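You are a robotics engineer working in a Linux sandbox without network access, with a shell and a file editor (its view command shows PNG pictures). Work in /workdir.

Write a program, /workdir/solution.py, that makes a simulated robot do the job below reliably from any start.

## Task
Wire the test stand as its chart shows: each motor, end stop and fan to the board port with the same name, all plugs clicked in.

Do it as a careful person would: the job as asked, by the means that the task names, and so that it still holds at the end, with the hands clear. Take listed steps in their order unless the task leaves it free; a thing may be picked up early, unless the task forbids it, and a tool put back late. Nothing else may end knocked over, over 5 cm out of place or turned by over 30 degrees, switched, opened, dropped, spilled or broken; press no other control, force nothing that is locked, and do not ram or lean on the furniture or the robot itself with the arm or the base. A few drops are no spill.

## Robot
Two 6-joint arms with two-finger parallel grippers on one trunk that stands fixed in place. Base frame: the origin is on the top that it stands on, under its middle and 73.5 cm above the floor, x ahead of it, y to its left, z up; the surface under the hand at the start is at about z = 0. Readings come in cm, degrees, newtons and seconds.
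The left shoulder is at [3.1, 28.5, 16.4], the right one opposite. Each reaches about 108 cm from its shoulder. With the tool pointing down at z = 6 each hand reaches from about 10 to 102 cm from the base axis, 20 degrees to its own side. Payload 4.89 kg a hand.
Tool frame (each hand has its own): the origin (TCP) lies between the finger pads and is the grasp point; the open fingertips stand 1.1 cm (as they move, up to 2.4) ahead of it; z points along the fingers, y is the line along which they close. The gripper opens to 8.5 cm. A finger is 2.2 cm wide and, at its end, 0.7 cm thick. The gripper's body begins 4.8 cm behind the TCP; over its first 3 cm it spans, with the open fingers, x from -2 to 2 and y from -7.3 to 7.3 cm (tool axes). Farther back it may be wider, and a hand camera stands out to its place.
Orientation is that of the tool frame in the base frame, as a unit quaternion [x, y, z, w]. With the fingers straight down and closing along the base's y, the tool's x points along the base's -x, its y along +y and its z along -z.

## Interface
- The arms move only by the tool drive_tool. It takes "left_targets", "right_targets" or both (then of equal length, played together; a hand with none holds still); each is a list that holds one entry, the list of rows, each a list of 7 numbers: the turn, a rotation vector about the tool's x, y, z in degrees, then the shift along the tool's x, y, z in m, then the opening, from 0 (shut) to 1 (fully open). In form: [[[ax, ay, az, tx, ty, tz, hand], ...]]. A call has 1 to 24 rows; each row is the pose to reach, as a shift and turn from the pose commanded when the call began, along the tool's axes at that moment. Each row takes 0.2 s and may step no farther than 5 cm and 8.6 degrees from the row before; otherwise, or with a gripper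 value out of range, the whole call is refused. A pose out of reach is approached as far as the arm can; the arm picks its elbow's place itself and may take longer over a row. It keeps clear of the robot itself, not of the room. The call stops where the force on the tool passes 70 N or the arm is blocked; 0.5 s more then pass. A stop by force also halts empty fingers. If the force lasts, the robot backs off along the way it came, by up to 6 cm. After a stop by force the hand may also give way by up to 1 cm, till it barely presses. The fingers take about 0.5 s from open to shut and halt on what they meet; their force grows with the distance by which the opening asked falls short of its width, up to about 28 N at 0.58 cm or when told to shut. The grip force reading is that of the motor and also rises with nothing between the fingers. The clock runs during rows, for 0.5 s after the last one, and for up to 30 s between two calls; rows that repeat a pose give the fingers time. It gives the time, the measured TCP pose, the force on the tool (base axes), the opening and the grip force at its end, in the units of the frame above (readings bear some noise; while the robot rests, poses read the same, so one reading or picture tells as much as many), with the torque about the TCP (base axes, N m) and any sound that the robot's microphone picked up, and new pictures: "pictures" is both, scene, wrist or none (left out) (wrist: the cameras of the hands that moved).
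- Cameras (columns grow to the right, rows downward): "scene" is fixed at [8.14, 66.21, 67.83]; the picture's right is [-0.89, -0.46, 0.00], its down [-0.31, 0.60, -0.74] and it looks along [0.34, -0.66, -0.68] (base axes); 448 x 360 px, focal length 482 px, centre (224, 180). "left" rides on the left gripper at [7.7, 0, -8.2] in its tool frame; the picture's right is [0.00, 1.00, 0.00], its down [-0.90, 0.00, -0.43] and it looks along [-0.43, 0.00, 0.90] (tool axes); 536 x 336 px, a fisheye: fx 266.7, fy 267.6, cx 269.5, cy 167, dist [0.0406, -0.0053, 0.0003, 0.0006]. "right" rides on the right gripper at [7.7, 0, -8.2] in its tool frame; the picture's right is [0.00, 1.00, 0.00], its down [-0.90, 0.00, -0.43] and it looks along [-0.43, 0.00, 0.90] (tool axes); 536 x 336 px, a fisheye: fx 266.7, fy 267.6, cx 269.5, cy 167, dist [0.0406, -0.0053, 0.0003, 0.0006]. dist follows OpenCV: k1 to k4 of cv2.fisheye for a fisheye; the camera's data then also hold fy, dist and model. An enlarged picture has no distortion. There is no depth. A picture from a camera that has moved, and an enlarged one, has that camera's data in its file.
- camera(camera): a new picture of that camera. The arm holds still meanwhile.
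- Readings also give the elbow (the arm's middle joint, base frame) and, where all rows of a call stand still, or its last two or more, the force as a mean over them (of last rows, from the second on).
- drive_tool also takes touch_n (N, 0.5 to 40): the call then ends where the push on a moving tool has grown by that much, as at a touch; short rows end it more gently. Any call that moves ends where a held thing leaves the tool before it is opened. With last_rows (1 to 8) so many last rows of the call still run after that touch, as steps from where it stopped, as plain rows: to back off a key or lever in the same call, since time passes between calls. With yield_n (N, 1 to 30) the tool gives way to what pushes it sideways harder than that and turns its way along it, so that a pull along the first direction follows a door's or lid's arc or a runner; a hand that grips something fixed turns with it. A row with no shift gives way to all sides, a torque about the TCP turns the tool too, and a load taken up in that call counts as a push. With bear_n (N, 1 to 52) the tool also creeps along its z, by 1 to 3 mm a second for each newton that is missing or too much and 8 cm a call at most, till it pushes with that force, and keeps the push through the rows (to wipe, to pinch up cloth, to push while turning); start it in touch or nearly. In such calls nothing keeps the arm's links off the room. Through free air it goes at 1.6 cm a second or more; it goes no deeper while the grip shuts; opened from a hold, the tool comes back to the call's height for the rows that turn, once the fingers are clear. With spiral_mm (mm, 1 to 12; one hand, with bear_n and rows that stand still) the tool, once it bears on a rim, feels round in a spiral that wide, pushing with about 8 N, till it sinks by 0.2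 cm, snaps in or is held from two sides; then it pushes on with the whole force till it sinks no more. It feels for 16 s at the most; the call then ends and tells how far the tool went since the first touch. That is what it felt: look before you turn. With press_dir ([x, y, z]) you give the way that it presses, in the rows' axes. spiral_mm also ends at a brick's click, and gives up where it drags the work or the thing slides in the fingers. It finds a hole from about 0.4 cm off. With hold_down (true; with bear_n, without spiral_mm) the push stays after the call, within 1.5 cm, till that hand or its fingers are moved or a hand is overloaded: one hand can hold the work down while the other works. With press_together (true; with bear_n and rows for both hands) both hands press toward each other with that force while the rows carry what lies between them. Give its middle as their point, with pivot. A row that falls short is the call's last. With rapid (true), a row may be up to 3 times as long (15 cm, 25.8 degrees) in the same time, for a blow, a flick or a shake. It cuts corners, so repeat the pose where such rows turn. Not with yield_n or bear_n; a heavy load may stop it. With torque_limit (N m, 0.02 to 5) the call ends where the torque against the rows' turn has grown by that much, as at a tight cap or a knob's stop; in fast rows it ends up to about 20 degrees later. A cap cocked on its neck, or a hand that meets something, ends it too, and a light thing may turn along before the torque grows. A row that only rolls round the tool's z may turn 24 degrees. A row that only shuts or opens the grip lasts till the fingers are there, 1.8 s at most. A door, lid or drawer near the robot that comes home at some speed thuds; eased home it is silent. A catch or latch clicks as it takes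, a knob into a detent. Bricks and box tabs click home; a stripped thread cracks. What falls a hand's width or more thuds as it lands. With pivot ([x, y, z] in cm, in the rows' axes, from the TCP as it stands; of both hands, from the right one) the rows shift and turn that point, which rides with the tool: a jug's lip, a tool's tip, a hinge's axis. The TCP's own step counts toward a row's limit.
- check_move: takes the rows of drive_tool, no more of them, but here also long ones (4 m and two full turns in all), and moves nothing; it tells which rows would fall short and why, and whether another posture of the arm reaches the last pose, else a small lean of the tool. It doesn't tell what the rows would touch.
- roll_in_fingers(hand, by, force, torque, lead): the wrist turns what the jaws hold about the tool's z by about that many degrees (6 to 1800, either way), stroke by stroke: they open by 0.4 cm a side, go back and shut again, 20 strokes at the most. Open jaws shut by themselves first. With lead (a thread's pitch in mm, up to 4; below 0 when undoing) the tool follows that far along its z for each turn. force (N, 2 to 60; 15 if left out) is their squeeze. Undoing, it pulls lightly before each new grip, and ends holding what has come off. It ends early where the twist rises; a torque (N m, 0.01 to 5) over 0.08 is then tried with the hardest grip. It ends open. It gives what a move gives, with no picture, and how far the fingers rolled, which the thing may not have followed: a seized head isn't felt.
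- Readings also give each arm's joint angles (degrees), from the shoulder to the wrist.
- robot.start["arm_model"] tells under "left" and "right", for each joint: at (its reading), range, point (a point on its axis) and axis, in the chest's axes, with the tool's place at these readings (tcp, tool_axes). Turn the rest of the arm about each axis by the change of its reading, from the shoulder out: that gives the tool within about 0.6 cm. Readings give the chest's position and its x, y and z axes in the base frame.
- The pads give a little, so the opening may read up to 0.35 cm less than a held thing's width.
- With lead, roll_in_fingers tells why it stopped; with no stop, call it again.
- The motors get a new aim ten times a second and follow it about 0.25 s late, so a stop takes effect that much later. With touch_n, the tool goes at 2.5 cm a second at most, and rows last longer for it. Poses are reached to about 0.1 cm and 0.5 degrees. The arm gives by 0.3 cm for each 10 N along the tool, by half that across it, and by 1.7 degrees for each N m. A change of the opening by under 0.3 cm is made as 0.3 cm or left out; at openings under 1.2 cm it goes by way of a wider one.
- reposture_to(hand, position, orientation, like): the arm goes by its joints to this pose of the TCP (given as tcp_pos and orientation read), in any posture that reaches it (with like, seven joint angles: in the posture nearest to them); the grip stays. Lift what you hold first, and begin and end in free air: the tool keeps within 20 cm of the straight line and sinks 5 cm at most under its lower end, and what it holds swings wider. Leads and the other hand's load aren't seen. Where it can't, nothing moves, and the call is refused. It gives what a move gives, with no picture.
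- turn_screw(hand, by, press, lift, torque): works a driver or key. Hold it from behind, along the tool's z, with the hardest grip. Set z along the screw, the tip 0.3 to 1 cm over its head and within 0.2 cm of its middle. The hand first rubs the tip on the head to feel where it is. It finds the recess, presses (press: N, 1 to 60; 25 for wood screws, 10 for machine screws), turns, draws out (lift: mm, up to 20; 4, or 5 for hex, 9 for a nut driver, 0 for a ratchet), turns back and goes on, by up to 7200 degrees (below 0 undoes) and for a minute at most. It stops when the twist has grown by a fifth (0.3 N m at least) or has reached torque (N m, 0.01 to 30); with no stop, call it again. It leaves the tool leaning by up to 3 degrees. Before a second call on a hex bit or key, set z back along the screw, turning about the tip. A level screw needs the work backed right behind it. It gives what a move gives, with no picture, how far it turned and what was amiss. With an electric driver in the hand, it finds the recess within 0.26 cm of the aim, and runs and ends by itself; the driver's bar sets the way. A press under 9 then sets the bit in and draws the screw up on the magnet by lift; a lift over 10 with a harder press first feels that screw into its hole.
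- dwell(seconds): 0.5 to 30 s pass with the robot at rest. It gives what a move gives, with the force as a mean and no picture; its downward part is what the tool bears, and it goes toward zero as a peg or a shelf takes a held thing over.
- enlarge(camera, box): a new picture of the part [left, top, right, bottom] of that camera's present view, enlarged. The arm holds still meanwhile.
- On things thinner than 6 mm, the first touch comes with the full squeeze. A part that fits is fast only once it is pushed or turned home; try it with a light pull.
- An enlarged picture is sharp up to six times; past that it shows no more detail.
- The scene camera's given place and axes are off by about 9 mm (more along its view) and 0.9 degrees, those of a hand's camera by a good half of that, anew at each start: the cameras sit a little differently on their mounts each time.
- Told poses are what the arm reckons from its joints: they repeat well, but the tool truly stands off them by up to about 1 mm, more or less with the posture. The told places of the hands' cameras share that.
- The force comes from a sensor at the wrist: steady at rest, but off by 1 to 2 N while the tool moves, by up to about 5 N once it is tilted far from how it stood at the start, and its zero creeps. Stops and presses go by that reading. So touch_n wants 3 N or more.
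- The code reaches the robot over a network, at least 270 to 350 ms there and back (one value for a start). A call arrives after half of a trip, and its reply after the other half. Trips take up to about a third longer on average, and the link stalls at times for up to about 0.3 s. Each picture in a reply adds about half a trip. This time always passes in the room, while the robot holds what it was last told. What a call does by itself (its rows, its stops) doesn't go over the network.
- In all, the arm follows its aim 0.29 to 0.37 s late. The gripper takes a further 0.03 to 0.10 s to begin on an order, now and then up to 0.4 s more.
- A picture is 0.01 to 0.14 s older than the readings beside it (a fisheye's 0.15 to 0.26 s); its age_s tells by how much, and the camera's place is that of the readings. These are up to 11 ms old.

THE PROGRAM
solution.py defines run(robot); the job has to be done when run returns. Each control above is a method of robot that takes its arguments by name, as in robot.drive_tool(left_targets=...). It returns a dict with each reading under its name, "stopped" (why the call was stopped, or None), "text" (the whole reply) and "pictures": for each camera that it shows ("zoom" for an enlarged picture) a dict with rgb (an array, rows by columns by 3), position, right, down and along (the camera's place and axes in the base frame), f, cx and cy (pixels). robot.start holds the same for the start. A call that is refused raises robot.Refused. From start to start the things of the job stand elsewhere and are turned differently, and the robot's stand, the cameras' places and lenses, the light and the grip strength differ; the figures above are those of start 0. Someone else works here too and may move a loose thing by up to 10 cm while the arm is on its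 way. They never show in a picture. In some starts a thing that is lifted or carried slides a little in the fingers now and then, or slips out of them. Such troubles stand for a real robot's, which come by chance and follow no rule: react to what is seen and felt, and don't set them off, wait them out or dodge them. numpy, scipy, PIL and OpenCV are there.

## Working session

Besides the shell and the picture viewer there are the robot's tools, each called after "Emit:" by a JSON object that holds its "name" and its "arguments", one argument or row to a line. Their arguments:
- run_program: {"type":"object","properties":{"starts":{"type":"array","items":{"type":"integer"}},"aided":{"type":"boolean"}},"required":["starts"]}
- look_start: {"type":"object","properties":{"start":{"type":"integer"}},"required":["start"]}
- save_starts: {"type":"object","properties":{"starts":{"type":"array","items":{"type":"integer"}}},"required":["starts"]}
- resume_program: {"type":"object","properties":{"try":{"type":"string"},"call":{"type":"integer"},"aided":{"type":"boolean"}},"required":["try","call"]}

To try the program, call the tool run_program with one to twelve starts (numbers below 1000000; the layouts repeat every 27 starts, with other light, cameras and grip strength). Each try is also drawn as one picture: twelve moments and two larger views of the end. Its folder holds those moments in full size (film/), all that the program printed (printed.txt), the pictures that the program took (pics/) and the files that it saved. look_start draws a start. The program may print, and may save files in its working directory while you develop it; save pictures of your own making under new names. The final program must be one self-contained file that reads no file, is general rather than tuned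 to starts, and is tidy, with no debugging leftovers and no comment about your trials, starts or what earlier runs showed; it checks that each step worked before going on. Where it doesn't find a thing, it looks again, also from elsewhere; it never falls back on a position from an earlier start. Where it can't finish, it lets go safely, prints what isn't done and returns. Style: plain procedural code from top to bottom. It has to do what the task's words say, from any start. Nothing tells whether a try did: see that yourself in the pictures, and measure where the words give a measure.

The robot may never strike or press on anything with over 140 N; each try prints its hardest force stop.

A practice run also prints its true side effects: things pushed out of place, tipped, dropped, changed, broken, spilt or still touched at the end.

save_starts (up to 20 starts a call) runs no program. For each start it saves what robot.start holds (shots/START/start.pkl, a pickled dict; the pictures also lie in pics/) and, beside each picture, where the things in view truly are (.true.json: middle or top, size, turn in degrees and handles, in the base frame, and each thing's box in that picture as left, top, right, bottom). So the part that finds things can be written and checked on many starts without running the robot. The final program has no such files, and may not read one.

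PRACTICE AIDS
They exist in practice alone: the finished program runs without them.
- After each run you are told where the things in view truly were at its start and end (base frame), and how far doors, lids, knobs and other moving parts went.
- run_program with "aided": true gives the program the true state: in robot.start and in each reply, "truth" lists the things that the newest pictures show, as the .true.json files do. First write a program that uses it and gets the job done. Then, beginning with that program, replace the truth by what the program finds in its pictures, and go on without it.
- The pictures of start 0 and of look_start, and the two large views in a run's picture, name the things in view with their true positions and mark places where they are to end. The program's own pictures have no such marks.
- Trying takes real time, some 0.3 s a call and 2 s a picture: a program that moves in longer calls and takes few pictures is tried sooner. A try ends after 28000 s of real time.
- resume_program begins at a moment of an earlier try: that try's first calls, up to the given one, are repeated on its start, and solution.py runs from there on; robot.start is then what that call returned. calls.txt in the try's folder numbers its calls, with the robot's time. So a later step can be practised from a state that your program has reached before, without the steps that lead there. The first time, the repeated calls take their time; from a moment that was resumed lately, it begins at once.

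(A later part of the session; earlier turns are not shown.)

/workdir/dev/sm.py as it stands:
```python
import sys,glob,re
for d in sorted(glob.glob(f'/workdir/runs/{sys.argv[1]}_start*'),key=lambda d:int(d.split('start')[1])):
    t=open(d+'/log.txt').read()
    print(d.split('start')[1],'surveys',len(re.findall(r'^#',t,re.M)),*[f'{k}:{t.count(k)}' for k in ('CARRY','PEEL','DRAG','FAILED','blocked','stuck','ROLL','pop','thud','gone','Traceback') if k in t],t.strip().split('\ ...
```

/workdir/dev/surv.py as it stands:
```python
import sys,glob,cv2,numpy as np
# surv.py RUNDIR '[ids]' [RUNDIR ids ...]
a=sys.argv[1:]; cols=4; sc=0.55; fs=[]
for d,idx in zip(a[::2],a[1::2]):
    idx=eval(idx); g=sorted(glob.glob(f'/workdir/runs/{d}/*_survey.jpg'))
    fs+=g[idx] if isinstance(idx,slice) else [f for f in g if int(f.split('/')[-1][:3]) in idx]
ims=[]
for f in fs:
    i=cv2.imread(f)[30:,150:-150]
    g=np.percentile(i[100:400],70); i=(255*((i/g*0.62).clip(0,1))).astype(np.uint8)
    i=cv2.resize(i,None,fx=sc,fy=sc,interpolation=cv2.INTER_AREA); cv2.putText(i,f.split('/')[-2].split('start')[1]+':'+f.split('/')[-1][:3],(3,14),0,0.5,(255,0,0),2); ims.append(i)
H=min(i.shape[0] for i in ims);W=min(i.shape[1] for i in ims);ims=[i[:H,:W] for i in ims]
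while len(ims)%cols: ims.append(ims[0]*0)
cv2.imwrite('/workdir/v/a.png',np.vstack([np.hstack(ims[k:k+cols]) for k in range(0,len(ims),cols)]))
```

Emit:
{"name": "run_program", "arguments": {
  "starts": [6,33,28,42,43,39,40,21,23,24,25,26]
}}

```text
start 6: the program ran to its end; ended at 1485 s after 751 calls; force stops 0; side effects: none; picture: runs/021_start6/film.png
truly, at the start (base frame, cm): red fan lead middle [30.0, 14.1, 0.2]; red lead plug middle [39.5, 15.4, 0.6], turned -94.0 degrees; red lead plug middle [39.3, 11.6, 0.6], turned -93.0 degrees; yellow end stop lead middle [25.1, -17.6, 0.4]; yellow lead plug middle [33.9, -21.9, 0.6], turned -128.0 degrees; yellow lead plug middle [31.2, -24.8, 0.6], turned -123.0 degrees; black motor lead middle [24.8, -0.5, 0.4]; black lead plug middle [33.6, 4.2, 0.6], turned -70.0 degrees; black lead plug middle [33.9, 0.6, 0.6], turned -72.0 degrees; black motor lead middle [21.1, 26.4, 0.2]; black lead plug middle [30.7, 25.5, 0.6], turned -106.0 degrees; black lead plug middle [29.6, 21.9, 0.6], turned -106.0 degrees; black motor lead middle [25.7, -5.9, 0.3]; black lead plug middle [35.0, -4.9, 0.6], turned -96.0 degrees; black lead plug middle [35.1, -8.7, 0.6], turned -96.0 degrees; black motor lead middle [25.7, -32.3, 0.2]
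truly, at the end (base frame, cm): red fan lead middle [34.5, 18.8, 1.8]; red lead plug middle [42.6, 28.4, 3.0], turned -90.0 degrees; red lead plug middle [42.6, 9.2, 3.0], turned -90.0 degrees; yellow end stop lead middle [34.7, -17.9, 1.5]; yellow lead plug middle [42.6, -10.0, 3.0], turned -90.0 degrees; yellow lead plug middle [42.5, -27.7, 3.0], turned -93.0 degrees; black motor lead middle [33.9, 6.9, 1.4]; black lead plug middle [42.6, 14.4, 3.0], turned -89.0 degrees; black lead plug middle [42.6, -0.4, 3.0], turned -92.0 degrees; black motor lead middle [34.2, 10.9, 1.6]; black lead plug middle [42.6, 19.2, 3.0], turned -90.0 degrees; black lead plug middle [42.6, 2.8, 3.0], turned -90.0 degrees; black motor lead middle [33.9, -11.1, 1.4]; black lead plug middle [42.6, -3.6, 3.0], turned -89.0 degrees; black lead plug middle [42.6, -18.4, 3.0], turned -91.0 degrees; black motor lead middle [34.2, -15.7, 1.5]

start 33: the program ran to its end; ended at 1555 s after 793 calls; force stops 0; side effects: none; picture: runs/021_start33/film.png
truly, at the start (base frame, cm): red fan lead middle [30.0, 14.1, 0.2]; red lead plug middle [39.5, 15.4, 0.6], turned -94.0 degrees; red lead plug middle [39.3, 11.6, 0.6], turned -93.0 degrees; yellow end stop lead middle [25.1, -17.6, 0.4]; yellow lead plug middle [33.9, -21.9, 0.6], turned -128.0 degrees; yellow lead plug middle [31.2, -24.8, 0.6], turned -123.0 degrees; black motor lead middle [24.8, -0.5, 0.4]; black lead plug middle [33.6, 4.2, 0.6], turned -70.0 degrees; black lead plug middle [33.9, 0.6, 0.6], turned -72.0 degrees; black motor lead middle [21.1, 26.4, 0.2]; black lead plug middle [30.7, 25.5, 0.6], turned -106.0 degrees; black lead plug middle [29.6, 21.9, 0.6], turned -106.0 degrees;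 black motor lead middle [25.7, -5.9, 0.3]; black lead plug middle [35.0, -4.9, 0.6], turned -96.0 degrees; black lead plug middle [35.1, -8.7, 0.6], turned -96.0 degrees; black motor lead middle [25.7, -32.3, 0.2]
truly, at the end (base frame, cm): red fan lead middle [34.5, 18.8, 1.8]; red lead plug middle [42.6, 28.4, 3.0], turned -90.0 degrees; red lead plug middle [42.6, 9.2, 3.0], turned -90.0 degrees; yellow end stop lead middle [34.4, -18.8, 1.5]; yellow lead plug middle [42.6, -10.0, 3.0], turned -90.0 degrees; yellow lead plug middle [42.6, -27.8, 3.0], turned -91.0 degrees; black motor lead middle [33.9, 6.7, 1.4]; black lead plug middle [42.5, 14.4, 3.0], turned -89.0 degrees; black lead plug middle [42.6, -0.4, 3.0], turned -91.0 degrees; black motor lead middle [34.1, 11.0, 1.6]; black lead plug middle [42.6, 19.2, 3.0], turned -89.0 degrees; black lead plug middle [42.5, 2.8, 3.0], turned -91.0 degrees; black motor lead middle [34.0, -11.1, 1.4]; black lead plug middle [42.6, -3.6, 3.0], turned -89.0 degrees; black lead plug middle [42.6, -18.4, 3.0], turned -90.0 degrees; black motor lead middle [34.1, -15.0, 1.6]

start 28: the program ran to its end; ended at 1461 s after 754 calls; force stops 0; side effects: none; picture: runs/021_start28/film.png
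truly, at the start (base frame, cm): red fan lead middle [20.9, 10.3, 0.4]; red lead plug middle [30.3, 12.7, 0.6], turned -85.0 degrees; red lead plug middle [30.4, 8.9, 0.6], turned -86.0 degrees; yellow end stop lead middle [20.0, -26.3, 0.3]; yellow lead plug middle [28.1, -21.8, 0.6], turned -75.0 degrees; yellow lead plug middle [29.8, -25.2, 0.6], turned -75.0 degrees; black motor lead middle [25.0, 4.8, 0.3]; black lead plug middle [34.3, 3.4, 0.6], turned -109.0 degrees; black lead plug middle [33.4, -0.1, 0.6], turned -109.0 degrees; black motor lead middle [28.1, 30.2, 0.2]; black lead plug middle [37.4, 32.8, 0.6], turned -86.0 degrees; black lead plug middle [37.7, 29.0, 0.6], turned -86.0 degrees; black motor lead middle [28.0, -3.2, 0.2]; black lead plug middle [37.5, -4.4, 0.6], turned -108.0 degrees; black lead plug middle [36.3, -8.0, 0.6], turned -108.0 degrees; black motor lead middle [13.0, -24.5, 0.2]
truly, at the end (base frame, cm): red fan lead middle [34.5, 19.3, 1.8]; red lead plug middle [42.6, 28.4, 3.0], turned -90.0 degrees; red lead plug middle [42.6, 9.2, 3.0], turned -90.0 degrees; yellow end stop lead middle [34.4, -18.8, 1.6]; yellow lead plug middle [42.6, -10.0, 3.0], turned -90.0 degrees; yellow lead plug middle [42.6, -27.8, 3.0], turned -90.0 degrees; black motor lead middle [33.9, 6.8, 1.3]; black lead plug middle [42.5, 14.4, 3.0], turned -89.0 degrees; black lead plug middle [42.6, -0.4, 3.0], turned -90.0 degrees; black motor lead middle [34.1, 11.0, 1.6]; black lead plug middle [42.6, 19.2, 3.0], turned -89.0 degrees; black lead plug middle [42.6, 2.8, 3.0], turned -91.0 degrees; black motor lead middle [33.9, -11.2, 1.4]; black lead plug middle [42.6, -3.7, 3.0], turned -88.0 degrees; black lead plug middle [42.6, -18.4,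 3.0], turned -90.0 degrees; black motor lead middle [34.1, -15.0, 1.6]

start 42: the program ran to its end; ended at 1513 s after 783 calls; force stops 0; side effects: none; picture: runs/021_start42/film.png
truly, at the start (base frame, cm): red fan lead middle [19.8, 10.7, 0.2]; red lead plug middle [29.5, 10.4, 0.6], turned -100.0 degrees; red lead plug middle [28.6, 7.3, 0.6], turned -102.0 degrees; yellow end stop lead middle [29.6, -27.0, 0.4]; yellow lead plug middle [38.0, -22.2, 0.6], turned -72.0 degrees; yellow lead plug middle [38.9, -25.7, 0.6], turned -69.0 degrees; black motor lead middle [29.4, 5.3, 0.2]; black lead plug middle [39.0, 7.8, 0.6], turned -108.0 degrees; black lead plug middle [37.8, 4.2, 0.6], turned -108.0 degrees; black motor lead middle [24.9, 26.3, 0.2]; black lead plug middle [34.4, 27.1, 0.6], turned -96.0 degrees; black lead plug middle [34.0, 23.3, 0.6], turned -96.0 degrees; black motor lead middle [29.5, -5.5, 0.2]; black lead plug middle [38.8, -8.0, 0.6], turned -116.0 degrees; black lead plug middle [37.1, -11.4, 0.6], turned -116.0 degrees; black motor lead middle [25.3, -32.5, 0.3]
truly, at the end (base frame, cm): red fan lead middle [34.6, 18.8, 1.7]; red lead plug middle [42.6, 28.4, 3.0], turned -90.0 degrees; red lead plug middle [42.6, 9.2, 3.0], turned -90.0 degrees; yellow end stop lead middle [34.7, -19.0, 1.4]; yellow lead plug middle [42.6, -10.0, 3.0], turned -90.0 degrees; yellow lead plug middle [42.6, -27.8, 3.0], turned -90.0 degrees; black motor lead middle [34.3, 5.8, 1.5]; black lead plug middle [42.6, 14.4, 3.0], turned -89.0 degrees; black lead plug middle [42.6, -0.4, 3.0], turned -91.0 degrees; black motor lead middle [34.1, 11.0, 1.7]; black lead plug middle [42.6, 19.2, 3.0], turned -89.0 degrees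; black lead plug middle [42.6, 2.9, 3.0], turned -93.0 degrees; black motor lead middle [34.0, -11.3, 1.4]; black lead plug middle [42.6, -3.7, 3.0], turned -88.0 degrees; black lead plug middle [42.6, -18.4, 3.0], turned -91.0 degrees; black motor lead middle [34.1, -15.0, 1.7]

start 43: the program ran to its end; ended at 1788 s after 921 calls; force stops 0; side effects: none; picture: runs/021_start43/film.png
truly, at the start (base frame, cm): red fan lead middle [29.1, 6.2, 0.4]; red lead plug middle [36.8, 11.8, 0.6], turned -71.0 degrees; red lead plug middle [38.7, 8.0, 0.6], turned -65.0 degrees; yellow end stop lead middle [18.9, -24.3, 0.2]; yellow lead plug middle [26.7, -18.8, 0.6], turned -66.0 degrees; yellow lead plug middle [28.3, -22.3, 0.6], turned -66.0 degrees; black motor lead middle [27.0, 4.6, 0.3]; black lead plug middle [36.5, 4.1, 0.6], turned -107.0 degrees; black lead plug middle [35.6, 0.2, 0.6], turned -103.0 degrees; black motor lead middle [19.3, 23.3, 0.2]; black lead plug middle [27.8, 27.6, 0.6], turned -75.0 degrees; black lead plug middle [28.9, 23.9, 0.6], turned -75.0 degrees; black motor lead middle [21.5, -6.3, 0.2]; black lead plug middle [31.1, -5.7, 0.6], turned -97.0 degrees; black lead plug middle [30.6, -9.4, 0.6], turned -97.0 degrees; black motor lead middle [24.4, -32.6, 0.2]
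truly, at the end (base frame, cm): red fan lead middle [34.5, 19.0, 1.9]; red lead plug middle [42.6, 28.4, 3.0], turned -90.0 degrees; red lead plug middle [42.6, 9.2, 3.0], turned -90.0 degrees; yellow end stop lead middle [34.3, -18.8, 1.6]; yellow lead plug middle [42.6, -10.1, 3.0], turned -88.0 degrees; yellow lead plug middle [42.6, -27.8, 3.0], turned -91.0 degrees; black motor lead middle [34.0, 6.8, 1.3]; black lead plug middle [42.6, 14.4, 3.0], turned -90.0 degrees; black lead plug middle [42.6, -0.4, 3.0], turned -91.0 degrees; black motor lead middle [34.1, 10.9, 1.6]; black lead plug middle [42.6, 19.2, 3.0], turned -89.0 degrees; black lead plug middle [42.6, 2.8, 3.0], turned -92.0 degrees; black motor lead middle [33.9, -11.1, 1.4]; black lead plug middle [42.6, -3.6, 3.0], turned -89.0 degrees; black lead plug middle [42.6, -18.4, 3.0], turned -90.0 degrees; black motor lead middle [34.1, -15.0, 1.6]

start 39: the program ran to its end; ended at 1443 s after 766 calls; force stops 0; side effects: none; picture: runs/021_start39/film.png
truly, at the start (base frame, cm): red fan lead middle [26.8, 20.1, 0.2]; red lead plug middle [36.4, 21.4, 0.6], turned -94.0 degrees; red lead plug middle [36.1, 17.6, 0.6], turned -94.0 degrees; yellow end stop lead middle [29.6, -8.2, 0.3]; yellow lead plug middle [39.0, -10.2, 0.6], turned -113.0 degrees; yellow lead plug middle [37.4, -13.6, 0.6], turned -113.0 degrees; black motor lead middle [20.5, 12.6, 0.2]; black lead plug middle [30.1, 13.8, 0.6], turned -94.0 degrees; black lead plug middle [29.8, 10.0, 0.6], turned -94.0 degrees; black motor lead middle [27.0, 34.8, 0.4]; black lead plug middle [34.2, 40.9, 0.6], turned -67.0 degrees; black lead plug middle [36.5, 37.0, 0.6], turned -65.0 degrees; black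 motor lead middle [29.9, 6.2, 0.2]; black lead plug middle [37.1, 12.6, 0.6], turned -62.0 degrees; black lead plug middle [38.9, 9.3, 0.6], turned -62.0 degrees; black motor lead middle [24.9, -26.6, 0.2]
truly, at the end (base frame, cm): red fan lead middle [34.5, 28.9, 1.7]; red lead plug middle [42.6, 38.4, 3.0], turned -89.0 degrees; red lead plug middle [42.6, 19.2, 3.0], turned -90.0 degrees; yellow end stop lead middle [34.4, -8.8, 1.5]; yellow lead plug middle [42.6, 0.0, 3.0], turned -90.0 degrees; yellow lead plug middle [42.6, -17.8, 3.0], turned -91.0 degrees; black motor lead middle [34.0, 17.0, 1.4]; black lead plug middle [42.6, 24.4, 3.0], turned -89.0 degrees; black lead plug middle [42.6, 9.6, 3.0], turned -91.0 degrees; black motor lead middle [34.1, 20.9, 1.6]; black lead plug middle [42.6, 29.2, 3.0], turned -89.0 degrees; black lead plug middle [42.6, 12.8, 3.0], turned -92.0 degrees; black motor lead middle [34.0, -1.3, 1.4]; black lead plug middle [42.6, 6.4, 3.0], turned -90.0 degrees; black lead plug middle [42.6, -8.4, 3.0], turned -91.0 degrees; black motor lead middle [34.1, -5.0, 1.6]

start 40: the program ran to its end; ended at 1691 s after 863 calls; force stops 0; side effects: none; picture: runs/021_start40/film.png
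truly, at the start (base frame, cm): red fan lead middle [21.2, 7.0, 0.3]; red lead plug middle [30.8, 7.8, 0.6], turned -96.0 degrees; red lead plug middle [30.3, 3.9, 0.6], turned -95.0 degrees; yellow end stop lead middle [22.7, -24.3, 0.2]; yellow lead plug middle [32.2, -22.6, 0.6], turned -91.0 degrees; yellow lead plug middle [32.1, -26.4, 0.6], turned -91.0 degrees; black motor lead middle [27.1, 2.1, 0.4]; black lead plug middle [36.7, 0.0, 0.6], turned -123.0 degrees; black lead plug middle [34.6, -3.3, 0.6], turned -123.0 degrees; black motor lead middle [29.7, 23.7, 0.2]; black lead plug middle [39.1, 25.6, 0.6], turned -90.0 degrees; black lead plug middle [39.1, 21.8, 0.6], turned -90.0 degrees; black motor lead middle [29.7, -10.7, 0.2]; black lead plug middle [38.8, -8.1, 0.6], turned -84.0 degrees; black lead plug middle [39.2, -11.9, 0.6], turned -84.0 degrees; black motor lead middle [24.4, -37.5, 0.2]
truly, at the end (base frame, cm): red fan lead middle [34.6, 13.8, 1.8]; red lead plug middle [42.6, 23.4, 3.0], turned -90.0 degrees; red lead plug middle [42.6, 4.2, 3.0], turned -91.0 degrees; yellow end stop lead middle [34.3, -23.8, 1.6]; yellow lead plug middle [42.6, -15.0, 3.0], turned -89.0 degrees; yellow lead plug middle [42.6, -32.8, 3.0], turned -90.0 degrees; black motor lead middle [34.0, 1.3, 1.4]; black lead plug middle [42.5, 9.3, 3.0], turned -87.0 degrees; black lead plug middle [42.6, -5.4, 3.0], turned -91.0 degrees; black motor lead middle [34.1, 5.8, 1.7]; black lead plug middle [42.6, 14.2, 3.0], turned -88.0 degrees; black lead plug middle [42.6, -2.2, 3.0], turned -91.0 degrees; black motor lead middle [34.0, -16.1, 1.5]; black lead plug middle [42.6, -8.6, 3.0], turned -89.0 degrees; black lead plug middle [42.6, -23.4, 3.0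], turned -90.0 degrees; black motor lead middle [34.1, -20.0, 1.6]

start 21: the program ran to its end; ended at 1609 s after 821 calls; force stops 0; side effects: none; picture: runs/021_start21/film.png
truly, at the start (base frame, cm): red fan lead middle [20.3, 9.0, 0.2]; red lead plug middle [29.8, 10.4, 0.6], turned -93.0 degrees; red lead plug middle [29.7, 6.6, 0.6], turned -93.0 degrees; yellow end stop lead middle [29.3, -11.6, 0.2]; yellow lead plug middle [37.9, -7.5, 0.6], turned -76.0 degrees; yellow lead plug middle [38.9, -11.1, 0.6], turned -76.0 degrees; black motor lead middle [29.0, 2.9, 0.5]; black lead plug middle [36.5, 9.3, 0.6], turned -72.0 degrees; black lead plug middle [37.7, 5.7, 0.6], turned -72.0 degrees; black motor lead middle [26.1, 20.7, 0.2]; black lead plug middle [32.7, 27.6, 0.6], turned -54.0 degrees; black lead plug middle [34.9, 24.5, 0.6], turned -55.0 degrees; black motor lead middle [29.8, 2.1, 0.2]; black lead plug middle [39.3, 1.3, 0.6], turned -106.0 degrees; black lead plug middle [38.3, -2.4, 0.6], turned -106.0 degrees; black motor lead middle [29.9, -31.6, 0.2]
truly, at the end (base frame, cm): red fan lead middle [34.6, 19.0, 1.8]; red lead plug middle [42.6, 28.4, 3.0], turned -90.0 degrees; red lead plug middle [42.6, 9.2, 3.0], turned -91.0 degrees; yellow end stop lead middle [34.4, -18.9, 1.6]; yellow lead plug middle [42.6, -10.0, 3.0], turned -89.0 degrees; yellow lead plug middle [42.6, -27.8, 3.0], turned -91.0 degrees; black motor lead middle [34.0, 6.2, 1.4]; black lead plug middle [42.5, 14.4, 3.0], turned -89.0 degrees; black lead plug middle [42.6, -0.4, 3.0], turned -90.0 degrees; black motor lead middle [34.1, 11.0, 1.7]; black lead plug middle [42.6, 19.2, 3.0], turned -89.0 degrees; black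 lead plug middle [42.6, 2.8, 3.0], turned -91.0 degrees; black motor lead middle [34.0, -11.1, 1.5]; black lead plug middle [42.6, -3.6, 3.0], turned -89.0 degrees; black lead plug middle [42.6, -18.4, 3.0], turned -90.0 degrees; black motor lead middle [34.1, -15.0, 1.6]

start 23: the program ran to its end; ended at 1682 s after 912 calls; force stops 0; side effects: none; picture: runs/021_start23/film.png
truly, at the start (base frame, cm): red fan lead middle [25.1, -0.6, 0.2]; red lead plug middle [34.7, 0.7, 0.6], turned -94.0 degrees; red lead plug middle [34.4, -3.1, 0.6], turned -94.0 degrees; yellow end stop lead middle [19.9, -29.3, 0.4]; yellow lead plug middle [30.1, -31.2, 0.6], turned -109.0 degrees; yellow lead plug middle [27.0, -34.7, 0.6], turned -109.0 degrees; black motor lead middle [21.2, -8.6, 0.2]; black lead plug middle [30.6, -6.8, 0.6], turned -91.0 degrees; black lead plug middle [30.6, -10.6, 0.6], turned -91.0 degrees; black motor lead middle [29.6, 21.6, 0.2]; black lead plug middle [39.1, 20.1, 0.6], turned -111.0 degrees; black lead plug middle [37.7, 16.5, 0.6], turned -111.0 degrees; black motor lead middle [29.2, -18.5, 0.2]; black lead plug middle [37.6, -17.5, 0.6], turned -71.0 degrees; black lead plug middle [38.8, -21.0, 0.6], turned -71.0 degrees; black motor lead middle [24.9, -41.1, 0.2]
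truly, at the end (base frame, cm): red fan lead middle [34.6, 8.7, 1.8]; red lead plug middle [42.6, 18.4, 3.0], turned -90.0 degrees; red lead plug middle [42.6, -0.8, 3.0], turned -90.0 degrees; yellow end stop lead middle [34.4, -29.1, 1.6]; yellow lead plug middle [42.6, -20.0, 3.0], turned -89.0 degrees; yellow lead plug middle [42.7, -37.8, 3.0], turned -91.0 degrees; black motor lead middle [33.9, -3.1, 1.5]; black lead plug middle [42.6, 4.4, 3.0], turned -88.0 degrees; black lead plug middle [42.6, -10.3, 3.0], turned -92.0 degrees; black motor lead middle [34.1, 1.1, 1.6]; black lead plug middle [42.6, 9.2, 3.0], turned -89.0 degrees; black lead plug middle [42.5, -7.1, 3.0], turned -94.0 degrees; black motor lead middle [34.0, -21.2, 1.2]; black lead plug middle [42.6, -13.6, 3.0], turned -87.0 degrees; black lead plug middle [42.7, -28.4, 3.0], turned -90.0 degrees; black motor lead middle [34.5, -26.2, 1.4]

start 24: the program ran to its end; ended at 2047 s after 1120 calls; force stops 0; side effects: none; picture: runs/021_start24/film.png
truly, at the start (base frame, cm): red fan lead middle [18.4, 10.6, 0.3]; red lead plug middle [27.6, 8.9, 0.6], turned -110.0 degrees; red lead plug middle [27.0, 6.6, 0.6], turned -105.0 degrees; yellow end stop lead middle [19.1, -25.1, 0.4]; yellow lead plug middle [26.2, -19.1, 0.6], turned -65.0 degrees; yellow lead plug middle [28.3, -21.9, 0.6], turned -62.0 degrees; black motor lead middle [24.1, 4.1, 0.2]; black lead plug middle [33.8, 4.9, 0.6], turned -103.0 degrees; black lead plug middle [33.0, 1.2, 0.6], turned -103.0 degrees; black motor lead middle [24.6, 32.0, 0.2]; black lead plug middle [34.2, 31.5, 0.6], turned -105.0 degrees; black lead plug middle [33.2, 27.8, 0.6], turned -105.0 degrees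; black motor lead middle [29.5, -8.1, 0.2]; black lead plug middle [38.9, -7.5, 0.6], turned -92.0 degrees; black lead plug middle [38.7, -11.3, 0.6], turned -92.0 degrees; black motor lead middle [23.3, -28.3, 0.2]
truly, at the end (base frame, cm): red fan lead middle [34.5, 18.8, 2.3]; red lead plug middle [42.6, 9.2, 3.0], turned 90.0 degrees; red lead plug middle [42.5, 28.4, 3.0], turned 90.0 degrees; yellow end stop lead middle [34.4, -18.8, 1.6]; yellow lead plug middle [42.6, -10.0, 3.0], turned -89.0 degrees; yellow lead plug middle [42.6, -27.8, 3.0], turned -91.0 degrees; black motor lead middle [34.0, 6.6, 1.4]; black lead plug middle [42.6, 14.4, 3.0], turned -89.0 degrees; black lead plug middle [42.6, -0.4, 3.0], turned -90.0 degrees; black motor lead middle [34.1, 11.0, 1.7]; black lead plug middle [42.6, 19.2, 3.0], turned -90.0 degrees; black lead plug middle [42.6, 2.8, 3.0], turned -91.0 degrees; black motor lead middle [33.9, -10.7, 1.5]; black lead plug middle [42.6, -3.6, 3.0], turned -88.0 degrees; black lead plug middle [42.5, -18.4, 3.0], turned -92.0 degrees; black motor lead middle [34.1, -15.0, 1.7]

start 25: the program ran to its end; ended at 1325 s after 653 calls; force stops 0; side effects: none; picture: runs/021_start25/film.png
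truly, at the start (base frame, cm): red fan lead middle [30.0, 10.1, 0.2]; red lead plug middle [39.6, 10.9, 0.6], turned -96.0 degrees; red lead plug middle [39.1, 7.1, 0.6], turned -96.0 degrees; yellow end stop lead middle [19.4, -14.6, 0.3]; yellow lead plug middle [28.0, -18.8, 0.6], turned -128.0 degrees; yellow lead plug middle [25.7, -21.9, 0.6], turned -127.0 degrees; black motor lead middle [26.2, -1.4, 0.2]; black lead plug middle [34.8, 3.3, 0.6], turned -69.0 degrees; black lead plug middle [35.2, 0.6, 0.6], turned -65.0 degrees; black motor lead middle [20.4, 26.5, 0.2]; black lead plug middle [30.0, 26.1, 0.6], turned -103.0 degrees; black lead plug middle [29.1, 22.4, 0.6], turned -103.0 degrees; black motor lead middle [25.2, -5.9, 0.4]; black lead plug middle [34.7, -4.0, 0.6], turned -90.0 degrees; black lead plug middle [34.7, -7.9, 0.6], turned -90.0 degrees; black motor lead middle [26.0, -35.9, 0.2]
truly, at the end (base frame, cm): red fan lead middle [34.5, 18.8, 1.8]; red lead plug middle [42.6, 28.4, 3.0], turned -89.0 degrees; red lead plug middle [42.6, 9.2, 3.0], turned -90.0 degrees; yellow end stop lead middle [34.4, -18.9, 1.4]; yellow lead plug middle [42.6, -10.0, 3.0], turned -88.0 degrees; yellow lead plug middle [42.6, -27.8, 3.0], turned -91.0 degrees; black motor lead middle [33.9, 7.0, 1.4]; black lead plug middle [42.6, 14.4, 3.0], turned -89.0 degrees; black lead plug middle [42.5, -0.4, 3.0], turned -91.0 degrees; black motor lead middle [34.1, 11.0, 1.6]; black lead plug middle [42.6, 19.2, 3.0], turned -90.0 degrees; black lead plug middle [42.6, 2.8, 3.0], turned -91.0 degrees; black motor lead middle [34.0, -11.1, 1.4]; black lead plug middle [42.6, -3.6, 3.0], turned -89.0 degrees; black lead plug middle [42.6, -18.4,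 3.0], turned -91.0 degrees; black motor lead middle [34.1, -15.0, 1.6]

start 26: the program ran to its end; ended at 1281 s after 676 calls; force stops 0; side effects: none; picture: runs/021_start26/film.png
truly, at the start (base frame, cm): red fan lead middle [24.6, 8.4, 0.2]; red lead plug middle [33.7, 11.7, 0.6], turned -78.0 degrees; red lead plug middle [34.0, 8.0, 0.6], turned -80.0 degrees; yellow end stop lead middle [29.0, -23.8, 0.2]; yellow lead plug middle [37.9, -20.2, 0.6], turned -80.0 degrees; yellow lead plug middle [38.5, -24.0, 0.6], turned -80.0 degrees; black motor lead middle [28.9, 2.6, 0.2]; black lead plug middle [38.3, 4.1, 0.6], turned -90.0 degrees; black lead plug middle [38.3, 0.4, 0.6], turned -94.0 degrees; black motor lead middle [26.7, 29.8, 0.2]; black lead plug middle [35.9, 27.1, 0.6], turned -118.0 degrees; black lead plug middle [34.2, 23.7, 0.6], turned -118.0 degrees; black motor lead middle [23.5, -1.7, 0.3]; black lead plug middle [32.4, 2.1, 0.6], turned -79.0 degrees; black lead plug middle [33.1, -2.0, 0.6], turned -80.0 degrees; black motor lead middle [22.8, -32.6, 0.2]
truly, at the end (base frame, cm): red fan lead middle [34.6, 18.8, 1.8]; red lead plug middle [42.6, 28.4, 3.0], turned -90.0 degrees; red lead plug middle [42.6, 9.2, 3.0], turned -90.0 degrees; yellow end stop lead middle [34.4, -18.8, 1.5]; yellow lead plug middle [42.6, -10.0, 3.0], turned -89.0 degrees; yellow lead plug middle [42.6, -27.8, 3.0], turned -91.0 degrees; black motor lead middle [33.9, 6.7, 1.4]; black lead plug middle [42.5, 14.4, 3.0], turned -89.0 degrees; black lead plug middle [42.6, -0.4, 3.0], turned -92.0 degrees; black motor lead middle [34.1, 11.0, 1.6]; black lead plug middle [42.6, 19.2, 3.0], turned -90.0 degrees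; black lead plug middle [42.6, 2.8, 3.0], turned -91.0 degrees; black motor lead middle [33.9, -11.1, 1.5]; black lead plug middle [42.6, -3.6, 3.0], turned -89.0 degrees; black lead plug middle [42.6, -18.4, 3.0], turned -91.0 degrees; black motor lead middle [34.1, -15.0, 1.7]
```

```bash
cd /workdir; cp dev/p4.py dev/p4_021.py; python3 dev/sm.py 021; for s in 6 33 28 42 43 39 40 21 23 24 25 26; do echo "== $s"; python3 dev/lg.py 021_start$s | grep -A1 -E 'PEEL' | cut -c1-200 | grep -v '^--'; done
```

```text
6 surveys 28 CARRY:4 PEEL:2 DRAG:8 All leads are wired and clicke
21 surveys 32 CARRY:7 PEEL:1 DRAG:9 All leads are wired and clicke
23 surveys 35 CARRY:3 PEEL:1 DRAG:16 FAILED:3 All leads are wired and clicke
24 surveys 46 CARRY:5 PEEL:1 DRAG:20 FAILED:5 blocked:1 All leads are wired and clicke
25 surveys 22 CARRY:2 PEEL:2 DRAG:4 All leads are wired and clicke
26 surveys 23 CARRY:3 PEEL:1 DRAG:4 All leads are wired and clicke
28 surveys 28 CARRY:4 PEEL:1 DRAG:8 FAILED:1 All leads are wired and clicke
33 surveys 30 CARRY:5 PEEL:2 DRAG:9 All leads are wired and clicke
39 surveys 25 CARRY:3 PEEL:2 DRAG:6 All leads are wired and clicke
40 surveys 34 CARRY:8 DRAG:10 All leads are wired and clicke
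42 surveys 28 CARRY:4 PEEL:1 DRAG:8 stuck:1 All leads are wired and clicke
43 surveys 36 CARRY:6 PEEL:1 DRAG:14 blocked:1 All leads are wired and clicke
== 6
#6 PEEL [-13 6 33] [-14 11 33] Pb [-10 6 17] 16.4 0.84:17!
#9 j1.6 2.0:[-19 6 -64]>1.6 D [-20 9 -82] [-22 15 -82] w0.18
#46 PEEL [-17 -18 33] [-15 -21 33] Py [-14 -18 -15] -8.0 0.87:8!
#49 Py [-18 -24 -82] -25.8 0.62:9!
== 33
#8 PEEL [-13 6 33] [-14 11 33] Pb [-10 6 20] 16.4 0.72:15!
#11 j1.6 2.0:[-16 5 -54]>1.6 D [-18 9 -73] [-21 14 -73] w0.22
#48 PEEL [-17 -18 33] [-16 -20 33] Py [-14 -18 -16] -8.0 0.79:12!
#51 j-8.0 2.0:[-21 -21 -96]>-25.8 D [-21 -17 84] [-17 -14 119] w0.22
== 28
#3 PEEL [-12 6 33] [-14 11 33] Pb [-9 6 -22] 16.4 0.90:9!
#6 j1.6 2.0:[-18 4 -80]>1.6 D [-19 11 -83] [-15 10 -48]
== 42
#43 PEEL [-15 -18 33] [-16 -15 33] Py [-12 -18 25] -8.0 0.91:9!
#46 j-8.0 2.0:[-20 -23 -64]>-25.8 D [-21 -10 39] [-15 -6 39] w0.14
== 43
#6 PEEL [-10 6 33] [-15 7 33] Pb [-7 6 -16] 16.4 0.87:18!
#9 j1.6 2.0:[-14 2 -30]>1.6 D [-17 5 -54] [-13 2 -54]
== 39
#14 PEEL [-11 21 33] [-14 15 33] Py [-8 21 -10] 8.0 0.90:16!
#17 Py [-16 21 80] 25.8 0.90:16!
#42 PEEL [-20 -20 33] [-15 -12 33] Py [-17 -20 8] -8.0 0.89:8!
#45 Py [-19 -20 -92] -25.8 0.78:11!
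== 40
== 21
#7 PEEL [-9 8 33] [-14 9 33] Pb [-6 8 16] 1.6 0.90:15!
#10 Pb [-16 13 64] 16.4 0.71:9!
== 23
#45 PEEL [-10 -14 33] [-10 -11 33] Py [-14 -19 -17] -8.0 0.85:14!
#48 Py [-6 -22 -36] -25.8 short@-1.6,-24.2,18.6 0.88:12!
== 24
#14 PEEL [-16 17 33] [-15 20 33] Py [-13 17 10] 8.0 0.78:13!
#17 j8.0 2.0:[-19 21 92]>25.8 D [-19 14 -84] [-19 8 -119]
== 25
#5 PEEL [-12 5 33] [-14 10 33] Pb [-9 5 18] 16.4 0.90:11!
#8 Pb [-16 4 -74] 1.6 0.68:10!
#37 PEEL [-19 -17 33] [-16 -20 33] Py [-16 -17 -38] -8.0 0.80:12!
#40 j-8.0 2.0:[-22 -18 -73]>-25.8 D [-23 -14 81] [-24 -8 81] w0.2
== 26
#5 PEEL [-8 6 33] [-13 14 33] Pb [-5 6 -2] 16.4 0.89:15!
#8 Pb [-15 8 -55] 1.6 0.62:9!
```

```bash
cd /workdir; for s in 23 24 43 42 28; do echo "== $s"; python3 dev/lg.py 021_start$s | grep -v '^#[0-9]* P[bry] \[[-0-9 ]*\] [-0-9.]* [0-9.]*:[0-9]*!$' | cut -c1-230; done
```

```text
== 23
#1 CARRY r [-9 11 -4] [-25 26 0]
#18 j4.8 2.0:[-9 23 65]>21.2 D [-11 18 60] [-10 15 60]
#22 j11.2 2.0:[-25 25 0]>11.2 D [-31 27 -7] [-35 30 -7]
#26 Pr [-18 29 98] 30.4 0.88:9! short@-67.0,-54.4,44.6 short@-3.4,-19.7,16.1
#29 CARRY b [-6 -7 18] [-8 -6 0]
#31 D [-16 -9 12] [-22 -7 12]
#32 D [-17 -13 22] [-23 -10 22] w0.23
#33 j-1.6 2.0:[-8 -6 2]>-16.4 D [-19 -2 -20] [-25 -2 -20]
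#34 CARRY b [-14 -4 7] [-7 -7 -12]
#36 j-1.6 2.0:[-7 -8 -12]>-16.4 D [-14 1 -65] [-16 5 -65]
#37 j-1.6 2.0:[-10 -5 -20]>-16.4 D [-12 -3 -47] [-18 0 -47] touch@-12.4,-3.4,3.0 w0.0 XX
#38 j-1.6 2.0:[-10 -5 -18]>-16.4 D [-20 5 -48] [-26 8 -48]
#45 PEEL [-10 -14 33] [-10 -11 33] Py [-14 -19 -17] -8.0 0.85:14!
#48 Py [-6 -22 -36] -25.8 short@-1.6,-24.2,18.6 0.88:12!
#51 D [-12 -22 -43] [-18 -16 -43]
#55 Pb [-11 -27 -46] -21.2 short@-8.5,-24.2,24.7 0.86:9!
#58 j-11.2 3.2:[-13 -5 95]>-11.2 D [-15 -20 61] [-21 -9 61] touch@-15.4,-19.9,2.7 w0.0 XX
#59 j-11.2 3.2:[-13 -5 95]>-11.2 D [-14 -22 -25] [-20 -11 -25]
#60 j-11.2 3.2:[-11 -4 93]>-30.4 D [-17 -17 14] [-12 -23 84]
#61 j-11.2 3.2:[-12 -8 84]>-30.4 D [-13 -22 -100] [-10 -31 -65]
#62 j-11.2 3.2:[-11 -17 78]>-30.4 D [-11 -21 -97] [-7 -30 -27] touch@-11.3,-20.6,2.9 w0.0 XX
#66 j-11.2 2.0:[-10 -15 33]>-30.4 D [-15 -6 48] [-12 -5 48] w0.23
#67 j-11.2 2.0:[-9 -14 13]>-30.4 D [-13 -5 38] [-10 -3 38] w0.23
#68 Pr [-9 -14 -8] -30.4 0.87:10! short@-2.2,-30.3,14.2
All leads are wired and clicked in.
== 24
#1 D [-20 10 -15] [-32 11 -15]
#2 CARRY b [-10 5 -14] [-7 12 36]
#4 j1.6 2.0:[-6 11 35]>1.6 D [-9 9 43] [-10 3 43]
#5 CARRY b [-5 -7 -4] [-20 -7 12]
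#13 D [-17 15 -20] [-20 9 -20]
#14 PEEL [-16 17 33] [-15 20 33] Py [-13 17 10] 8.0 0.78:13!
#17 j8.0 2.0:[-19 21 92]>25.8 D [-19 14 -84] [-19 8 -119]
#27 j11.2 2.0:[-25 7 -98]>11.2 D [-24 16 74] [-30 19 110]
#28 j11.2 2.0:[-28 10 -98]>30.4 D [-27 20 -85] [-21 25 -85]
#29 j11.2 2.0:[-22 15 -77]>11.2 D [-24 21 -76] [-30 24 -41] w0.16
#30 j11.2 2.0:[-26 18 -75]>30.4 D [-33 28 126] [-38 25 126]
#31 j11.2 2.0:[-28 18 -60]>30.4 D [-33 22 -27] [-36 18 -27] w0.16
#32 j11.2 2.0:[-30 14 -55]>30.4 D [-39 25 -43] [-35 28 -43]
#33 j11.2 2.0:[-30 15 -93]>30.4 D [-31 24 -68] [-27 27 -33]
#34 j11.2 2.0:[-22 20 -70]>30.4 Pr [-22 20 -70] 30.4 touch@-22.6,20.3,3.7 w0.0 XX
#36 j11.2 2.0:[-20 21 -17]>11.2 Pr [-20 21 -17] 11.2 touch@-21.0,21.1,3.8 w0.0 XX
#38 j11.2 2.6:[-22 20 -68]>30.4 Pr [-22 20 -68] 30.4 touch@-22.6,20.3,3.6 w0.0 XX
#40 j11.2 2.6:[-20 21 -18]>11.2 D [-30 24 -19] [-33 20 -19] w0.2
#41 j11.2 2.6:[-22 18 -45]>30.4 D [-27 23 -38] [-27 29 -38]
#42 j11.2 2.0:[-22 26 -2]>11.2 D [-34 27 -18] [-42 23 -18]
#43 j11.2 2.0:[-30 24 8]>11.2 D [-38 23 -2] [-38 17 -2] w0.12
#44 j11.2 2.0:[-30 16 -28]>30.4 Pr [-30 16 -28] 30.4 touch@-30.6,16.7,3.8 w0.0 XX
#46 j11.2 2.6:[-30 16 -30]>30.4 D [-39 21 -4] [-36 25 -4]
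#47 j11.2 2.0:[-28 19 -56]>30.4 Pr [-28 19 -56] 30.4 touch@-28.7,19.9,3.7 w0.0 XX
#55 CARRY r [-11 -12 15] [-28 -17 36]
#57 CARRY y [-16 -19 27] [-7 -20 -12]
#59 j-1.6 2.0:[-20 -8 12]>-16.4 D [-23 -9 10] [-28 -12 10]
#63 j-1.6 2.0:[-16 -15 -74]>-16.4 D [-17 -12 -82] [-20 -7 -82]
#67 j-8.0 2.0:[-7 -20 -15]>-8.0 D [-12 -19 -15] [-16 -16 -15]
#68 CARRY r [-28 -17 37] [-22 -11 0]
#73 j-8.0 0.0:[-8 -21 -55]>-25.8 Py [-8 -21 -55] -25.8 w1.4 h75 0.18,0.24,-0.04 p1 q0.82 port 0.09,0.02 q0.97 blocked -0.02:-2 0.11:1 0.23:6 0.26:11 0.26:17 0.26:3 h76 0.18,0.00,-0.05 p2 q0.83 port 0.07,-0.01 q0.97 0.87:13!
#83 j-11.2 2.0:[-19 -10 13]>-30.4 D [-23 -11 13] [-27 -14 13]
All leads are wired and clicked in.
== 43
#1 CARRY b [-15 28 16] [-26 30 0]
#3 D [-7 14 18] [-26 11 18]
#4 CARRY b [-13 -5 -11] [-16 -6 0]
#6 PEEL [-10 6 33] [-15 7 33] Pb [-7 6 -16] 16.4 0.87:18!
#9 j1.6 2.0:[-14 2 -30]>1.6 D [-17 5 -54] [-13 2 -54]
#10 j1.6 2.0:[-10 -2 -54]>1.6 D [-14 3 -61] [-14 -1 -61]
#11 j1.6 2.0:[-11 -6 -56]>1.6 D [-14 1 -74] [-10 2 -74]
#21 CARRY b [-26 30 -1] [-20 19 0]
#23 j4.8 2.0:[-21 18 0]>4.8 D [-26 18 5] [-30 15 5]
#30 CARRY b [-16 -5 -4] [-24 -7 0]
#32 j11.2 3.2:[-14 13 55]>30.4 D [-15 3 -89] [-22 -8 -89]
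#33 j11.2 1.2:[-19 2 30]>30.4 D [-13 1 66] [-18 -7 66]
#34 j11.2 2.0:[-17 -1 34]>30.4 D [-20 -3 47] [-26 -3 47]
#35 Pr [-24 0 42] 30.4 h37 0.06,-0.13,0.11 p9 q0.80 0.78:11!
#39 j11.2 2.0:[-10 4 -57]>11.2 D [-12 7 -56] [-13 9 -56]
#40 j11.2 2.0:[-11 6 -74]>11.2 D [-16 21 -83] [-15 28 -83]
#41 j11.2 2.0:[-13 11 -68]>11.2 D [-16 19 -70] [-21 24 -70]
#45 CARRY r [-4 -11 5] [-18 1 0]
#47 CARRY b [-10 -27 20] [-8 -31 0]
#49 j-1.6 2.0:[-28 -9 5]>-16.4 D [-32 -9 4] [-33 -13 4]
#62 j-4.8 2.0:[-8 -31 -2]>-4.8 D [-14 -32 5] [-18 -35 5]
#66 j-4.8 0.0:[-13 -23 -74]>-21.2 Pb [-13 -23 -74] -21.2 w1.4 h68 0.12,0.10,0.03 p2 q0.82 port 0.09,0.04 q0.97 blocked -0.09:1 0.13:4 0.23:7 0.25:12 0.26:21 0.26:2 h69 0.12,0.03,0.01 p2 q0.81 port 0.09,0.04 q0.87 0.78:18!
#70 j-11.2 2.0:[-18 0 0]>-30.4 D [-23 2 -5] [-28 5 -5]
All leads are wired and clicked in.
== 42
#1 CARRY r [-15 11 -12] [-25 12 -12]
#3 CARRY b [-9 27 -6] [-8 31 0]
#17 j4.8 2.0:[-8 30 0]>4.8 D [-13 32 -5] [-17 35 -5]
#24 j11.2 2.0:[-25 13 -16]>30.4 D [-30 15 -22] [-35 18 -22]
#28 j11.2 8.0:[-24 15 -118]>11.2 D [-24 15 62] [-21 20 132]
#29 Pr [-20 19 -104] 11.2 1.00:12! short@-67.1,-64.0,45.2
#32 CARRY r [-15 -10 3] [-22 -14 0]
#34 CARRY y [-5 -22 22] [-8 -22 0]
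#39 j-1.6 0.0:[-5 -6 27]>-1.6 Pb [-5 -6 27] -1.6 w1.4 h41 0.23,0.09,-0.15 p0 q0.82 port 0.06,0.08 q0.91 stuck -0.03:0 0.15:0 0.35:2 0.44:7 0.46:12 0.67:14 0.74:18 0.91:20 0.93:29 0.93:35 0.95:-2 0.93:15! PRESS -1.6 True
#42 j-8.0 2.0:[-8 -21 8]>-8.0 D [-12 -22 8] [-16 -19 8]
#43 PEEL [-15 -18 33] [-16 -15 33] Py [-12 -18 25] -8.0 0.91:9!
#46 j-8.0 2.0:[-20 -23 -64]>-25.8 D [-21 -10 39] [-15 -6 39] w0.14
#47 j-8.0 2.0:[-22 -17 -124]>-25.8 D [-26 -15 5] [-34 -18 5]
#48 j-8.0 2.0:[-22 -18 -112]>-25.8 D [-21 -15 -114] [-21 -9 -44] w0.22
#61 j-11.2 8.0:[-23 -16 116]>-11.2 D [-23 -16 -64] [-20 -11 -134]
All leads are wired and clicked in.
== 28
#1 CARRY y [-7 18 16] [-8 22 0]
#3 PEEL [-12 6 33] [-14 11 33] Pb [-9 6 -22] 16.4 0.90:9!
#6 j1.6 2.0:[-18 4 -80]>1.6 D [-19 11 -83] [-15 10 -48]
#10 j8.0 2.0:[-8 21 3]>8.0 D [-18 23 0] [-24 21 0]
#11 j8.0 2.0:[-14 21 10]>8.0 D [-17 20 -1] [-22 17 -1]
#24 j11.2 3.2:[-12 12 52]>30.4 D [-17 6 46] [-29 5 46] touch@-17.1,6.3,2.8 w0.09 XX
#25 j11.2 3.2:[-11 11 36]>30.4 D [-19 5 43] [-34 10 43]
#26 j11.2 3.2:[-14 8 26]>11.2 D [-17 6 27] [-23 5 27] w0.17
#33 CARRY r [-5 -13 10] [-24 -10 0]
#35 CARRY y [-15 -22 16] [-7 -22 -36]
#43 j-8.0 2.0:[-7 -22 -40]>-8.0 D [-12 -20 -32] [-18 -19 -32]
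#44 CARRY r [-24 -9 4] [-20 -5 0]
#58 j-11.2 2.0:[-20 -6 0]>-30.4 D [-25 -6 4] [-30 -9 4]
All leads are wired and clicked in.
```

```bash
cd /workdir; python3 dev/surv.py 021_start24 '[1,2,13,14,27,28,30,34,42,44,47,49]' 021_start23 '[29,33,58,62]'; grep -n "stop:" runs/021_start23/log.txt | head -8 | cut -c1-200; grep -n "stop:" runs/021_start42/log.txt | head -8 | cut -c1-200
```

```text
44:   stop: stopped in row 2 (right hand): the force on the tool changed by as much as was asked; the  [-11.2   18.38   2.44] [0.2 0.6 0.9] 1.51
58:   stop: stopped in row 2 (right hand): the force on the tool changed by as much as was asked; the  [-30.54  27.29   2.42] [ 0.1 -0.2  0.1] 1.43
74:   stop: None [-67.03 -54.44  44.65] [ 0.6 -0.4 -0.4] 8.48
75:   stop: None [ -3.44 -19.66  16.07] [-0.3 -0.4 -0.4] 8.53
94:   stop: stopped in row 2 (left hand): the force on the tool changed by as much as was asked; the c [-19.34  -1.59   2.43] [ 0.5 -1.5  0.5] 1.51
104:   stop: stopped in row 2 (left hand): the force on the tool changed by as much as was asked; the c [-14.14   0.73   2.44] [ 0.4 -1.6 -0.2] 1.51
111:   stop: stopped in row 2 (left hand): the force on the tool changed by as much as was asked; the c [-12.44  -3.38   3.  ] [ 0.4 -0.7  0.6] 1.48
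145:   stop: None [ -1.61 -24.19  18.59] [ 1.  -0.3  0.4] 8.53
81:   stop: None [-67.12 -64.05  45.16] [ 1.1  0.4 -0.4] 8.5
123:   stop: stopped in row 2 (left hand): the force on the tool changed by as much as was asked; the c [-21.13 -10.08   2.47] [0.1 0.4 1.2] 1.48
130:   stop: stopped in row 2 (left hand): the force on the tool changed by as much as was asked; the c [-26.29 -15.32   2.5 ] [0.3 0.3 0.9] 1.48
136:   stop: stopped in row 2 (left hand): the force on the tool changed by as much as was asked; the c [-20.9  -14.86   2.48] [0.7 0.1 1. ] 1.51
148:   stop: stopped in row 2 (left hand): the force on the tool changed by as much as was asked; the c [-12.44 -27.27   2.89] [ 0.7 -0.5  1.3] 2.38
```

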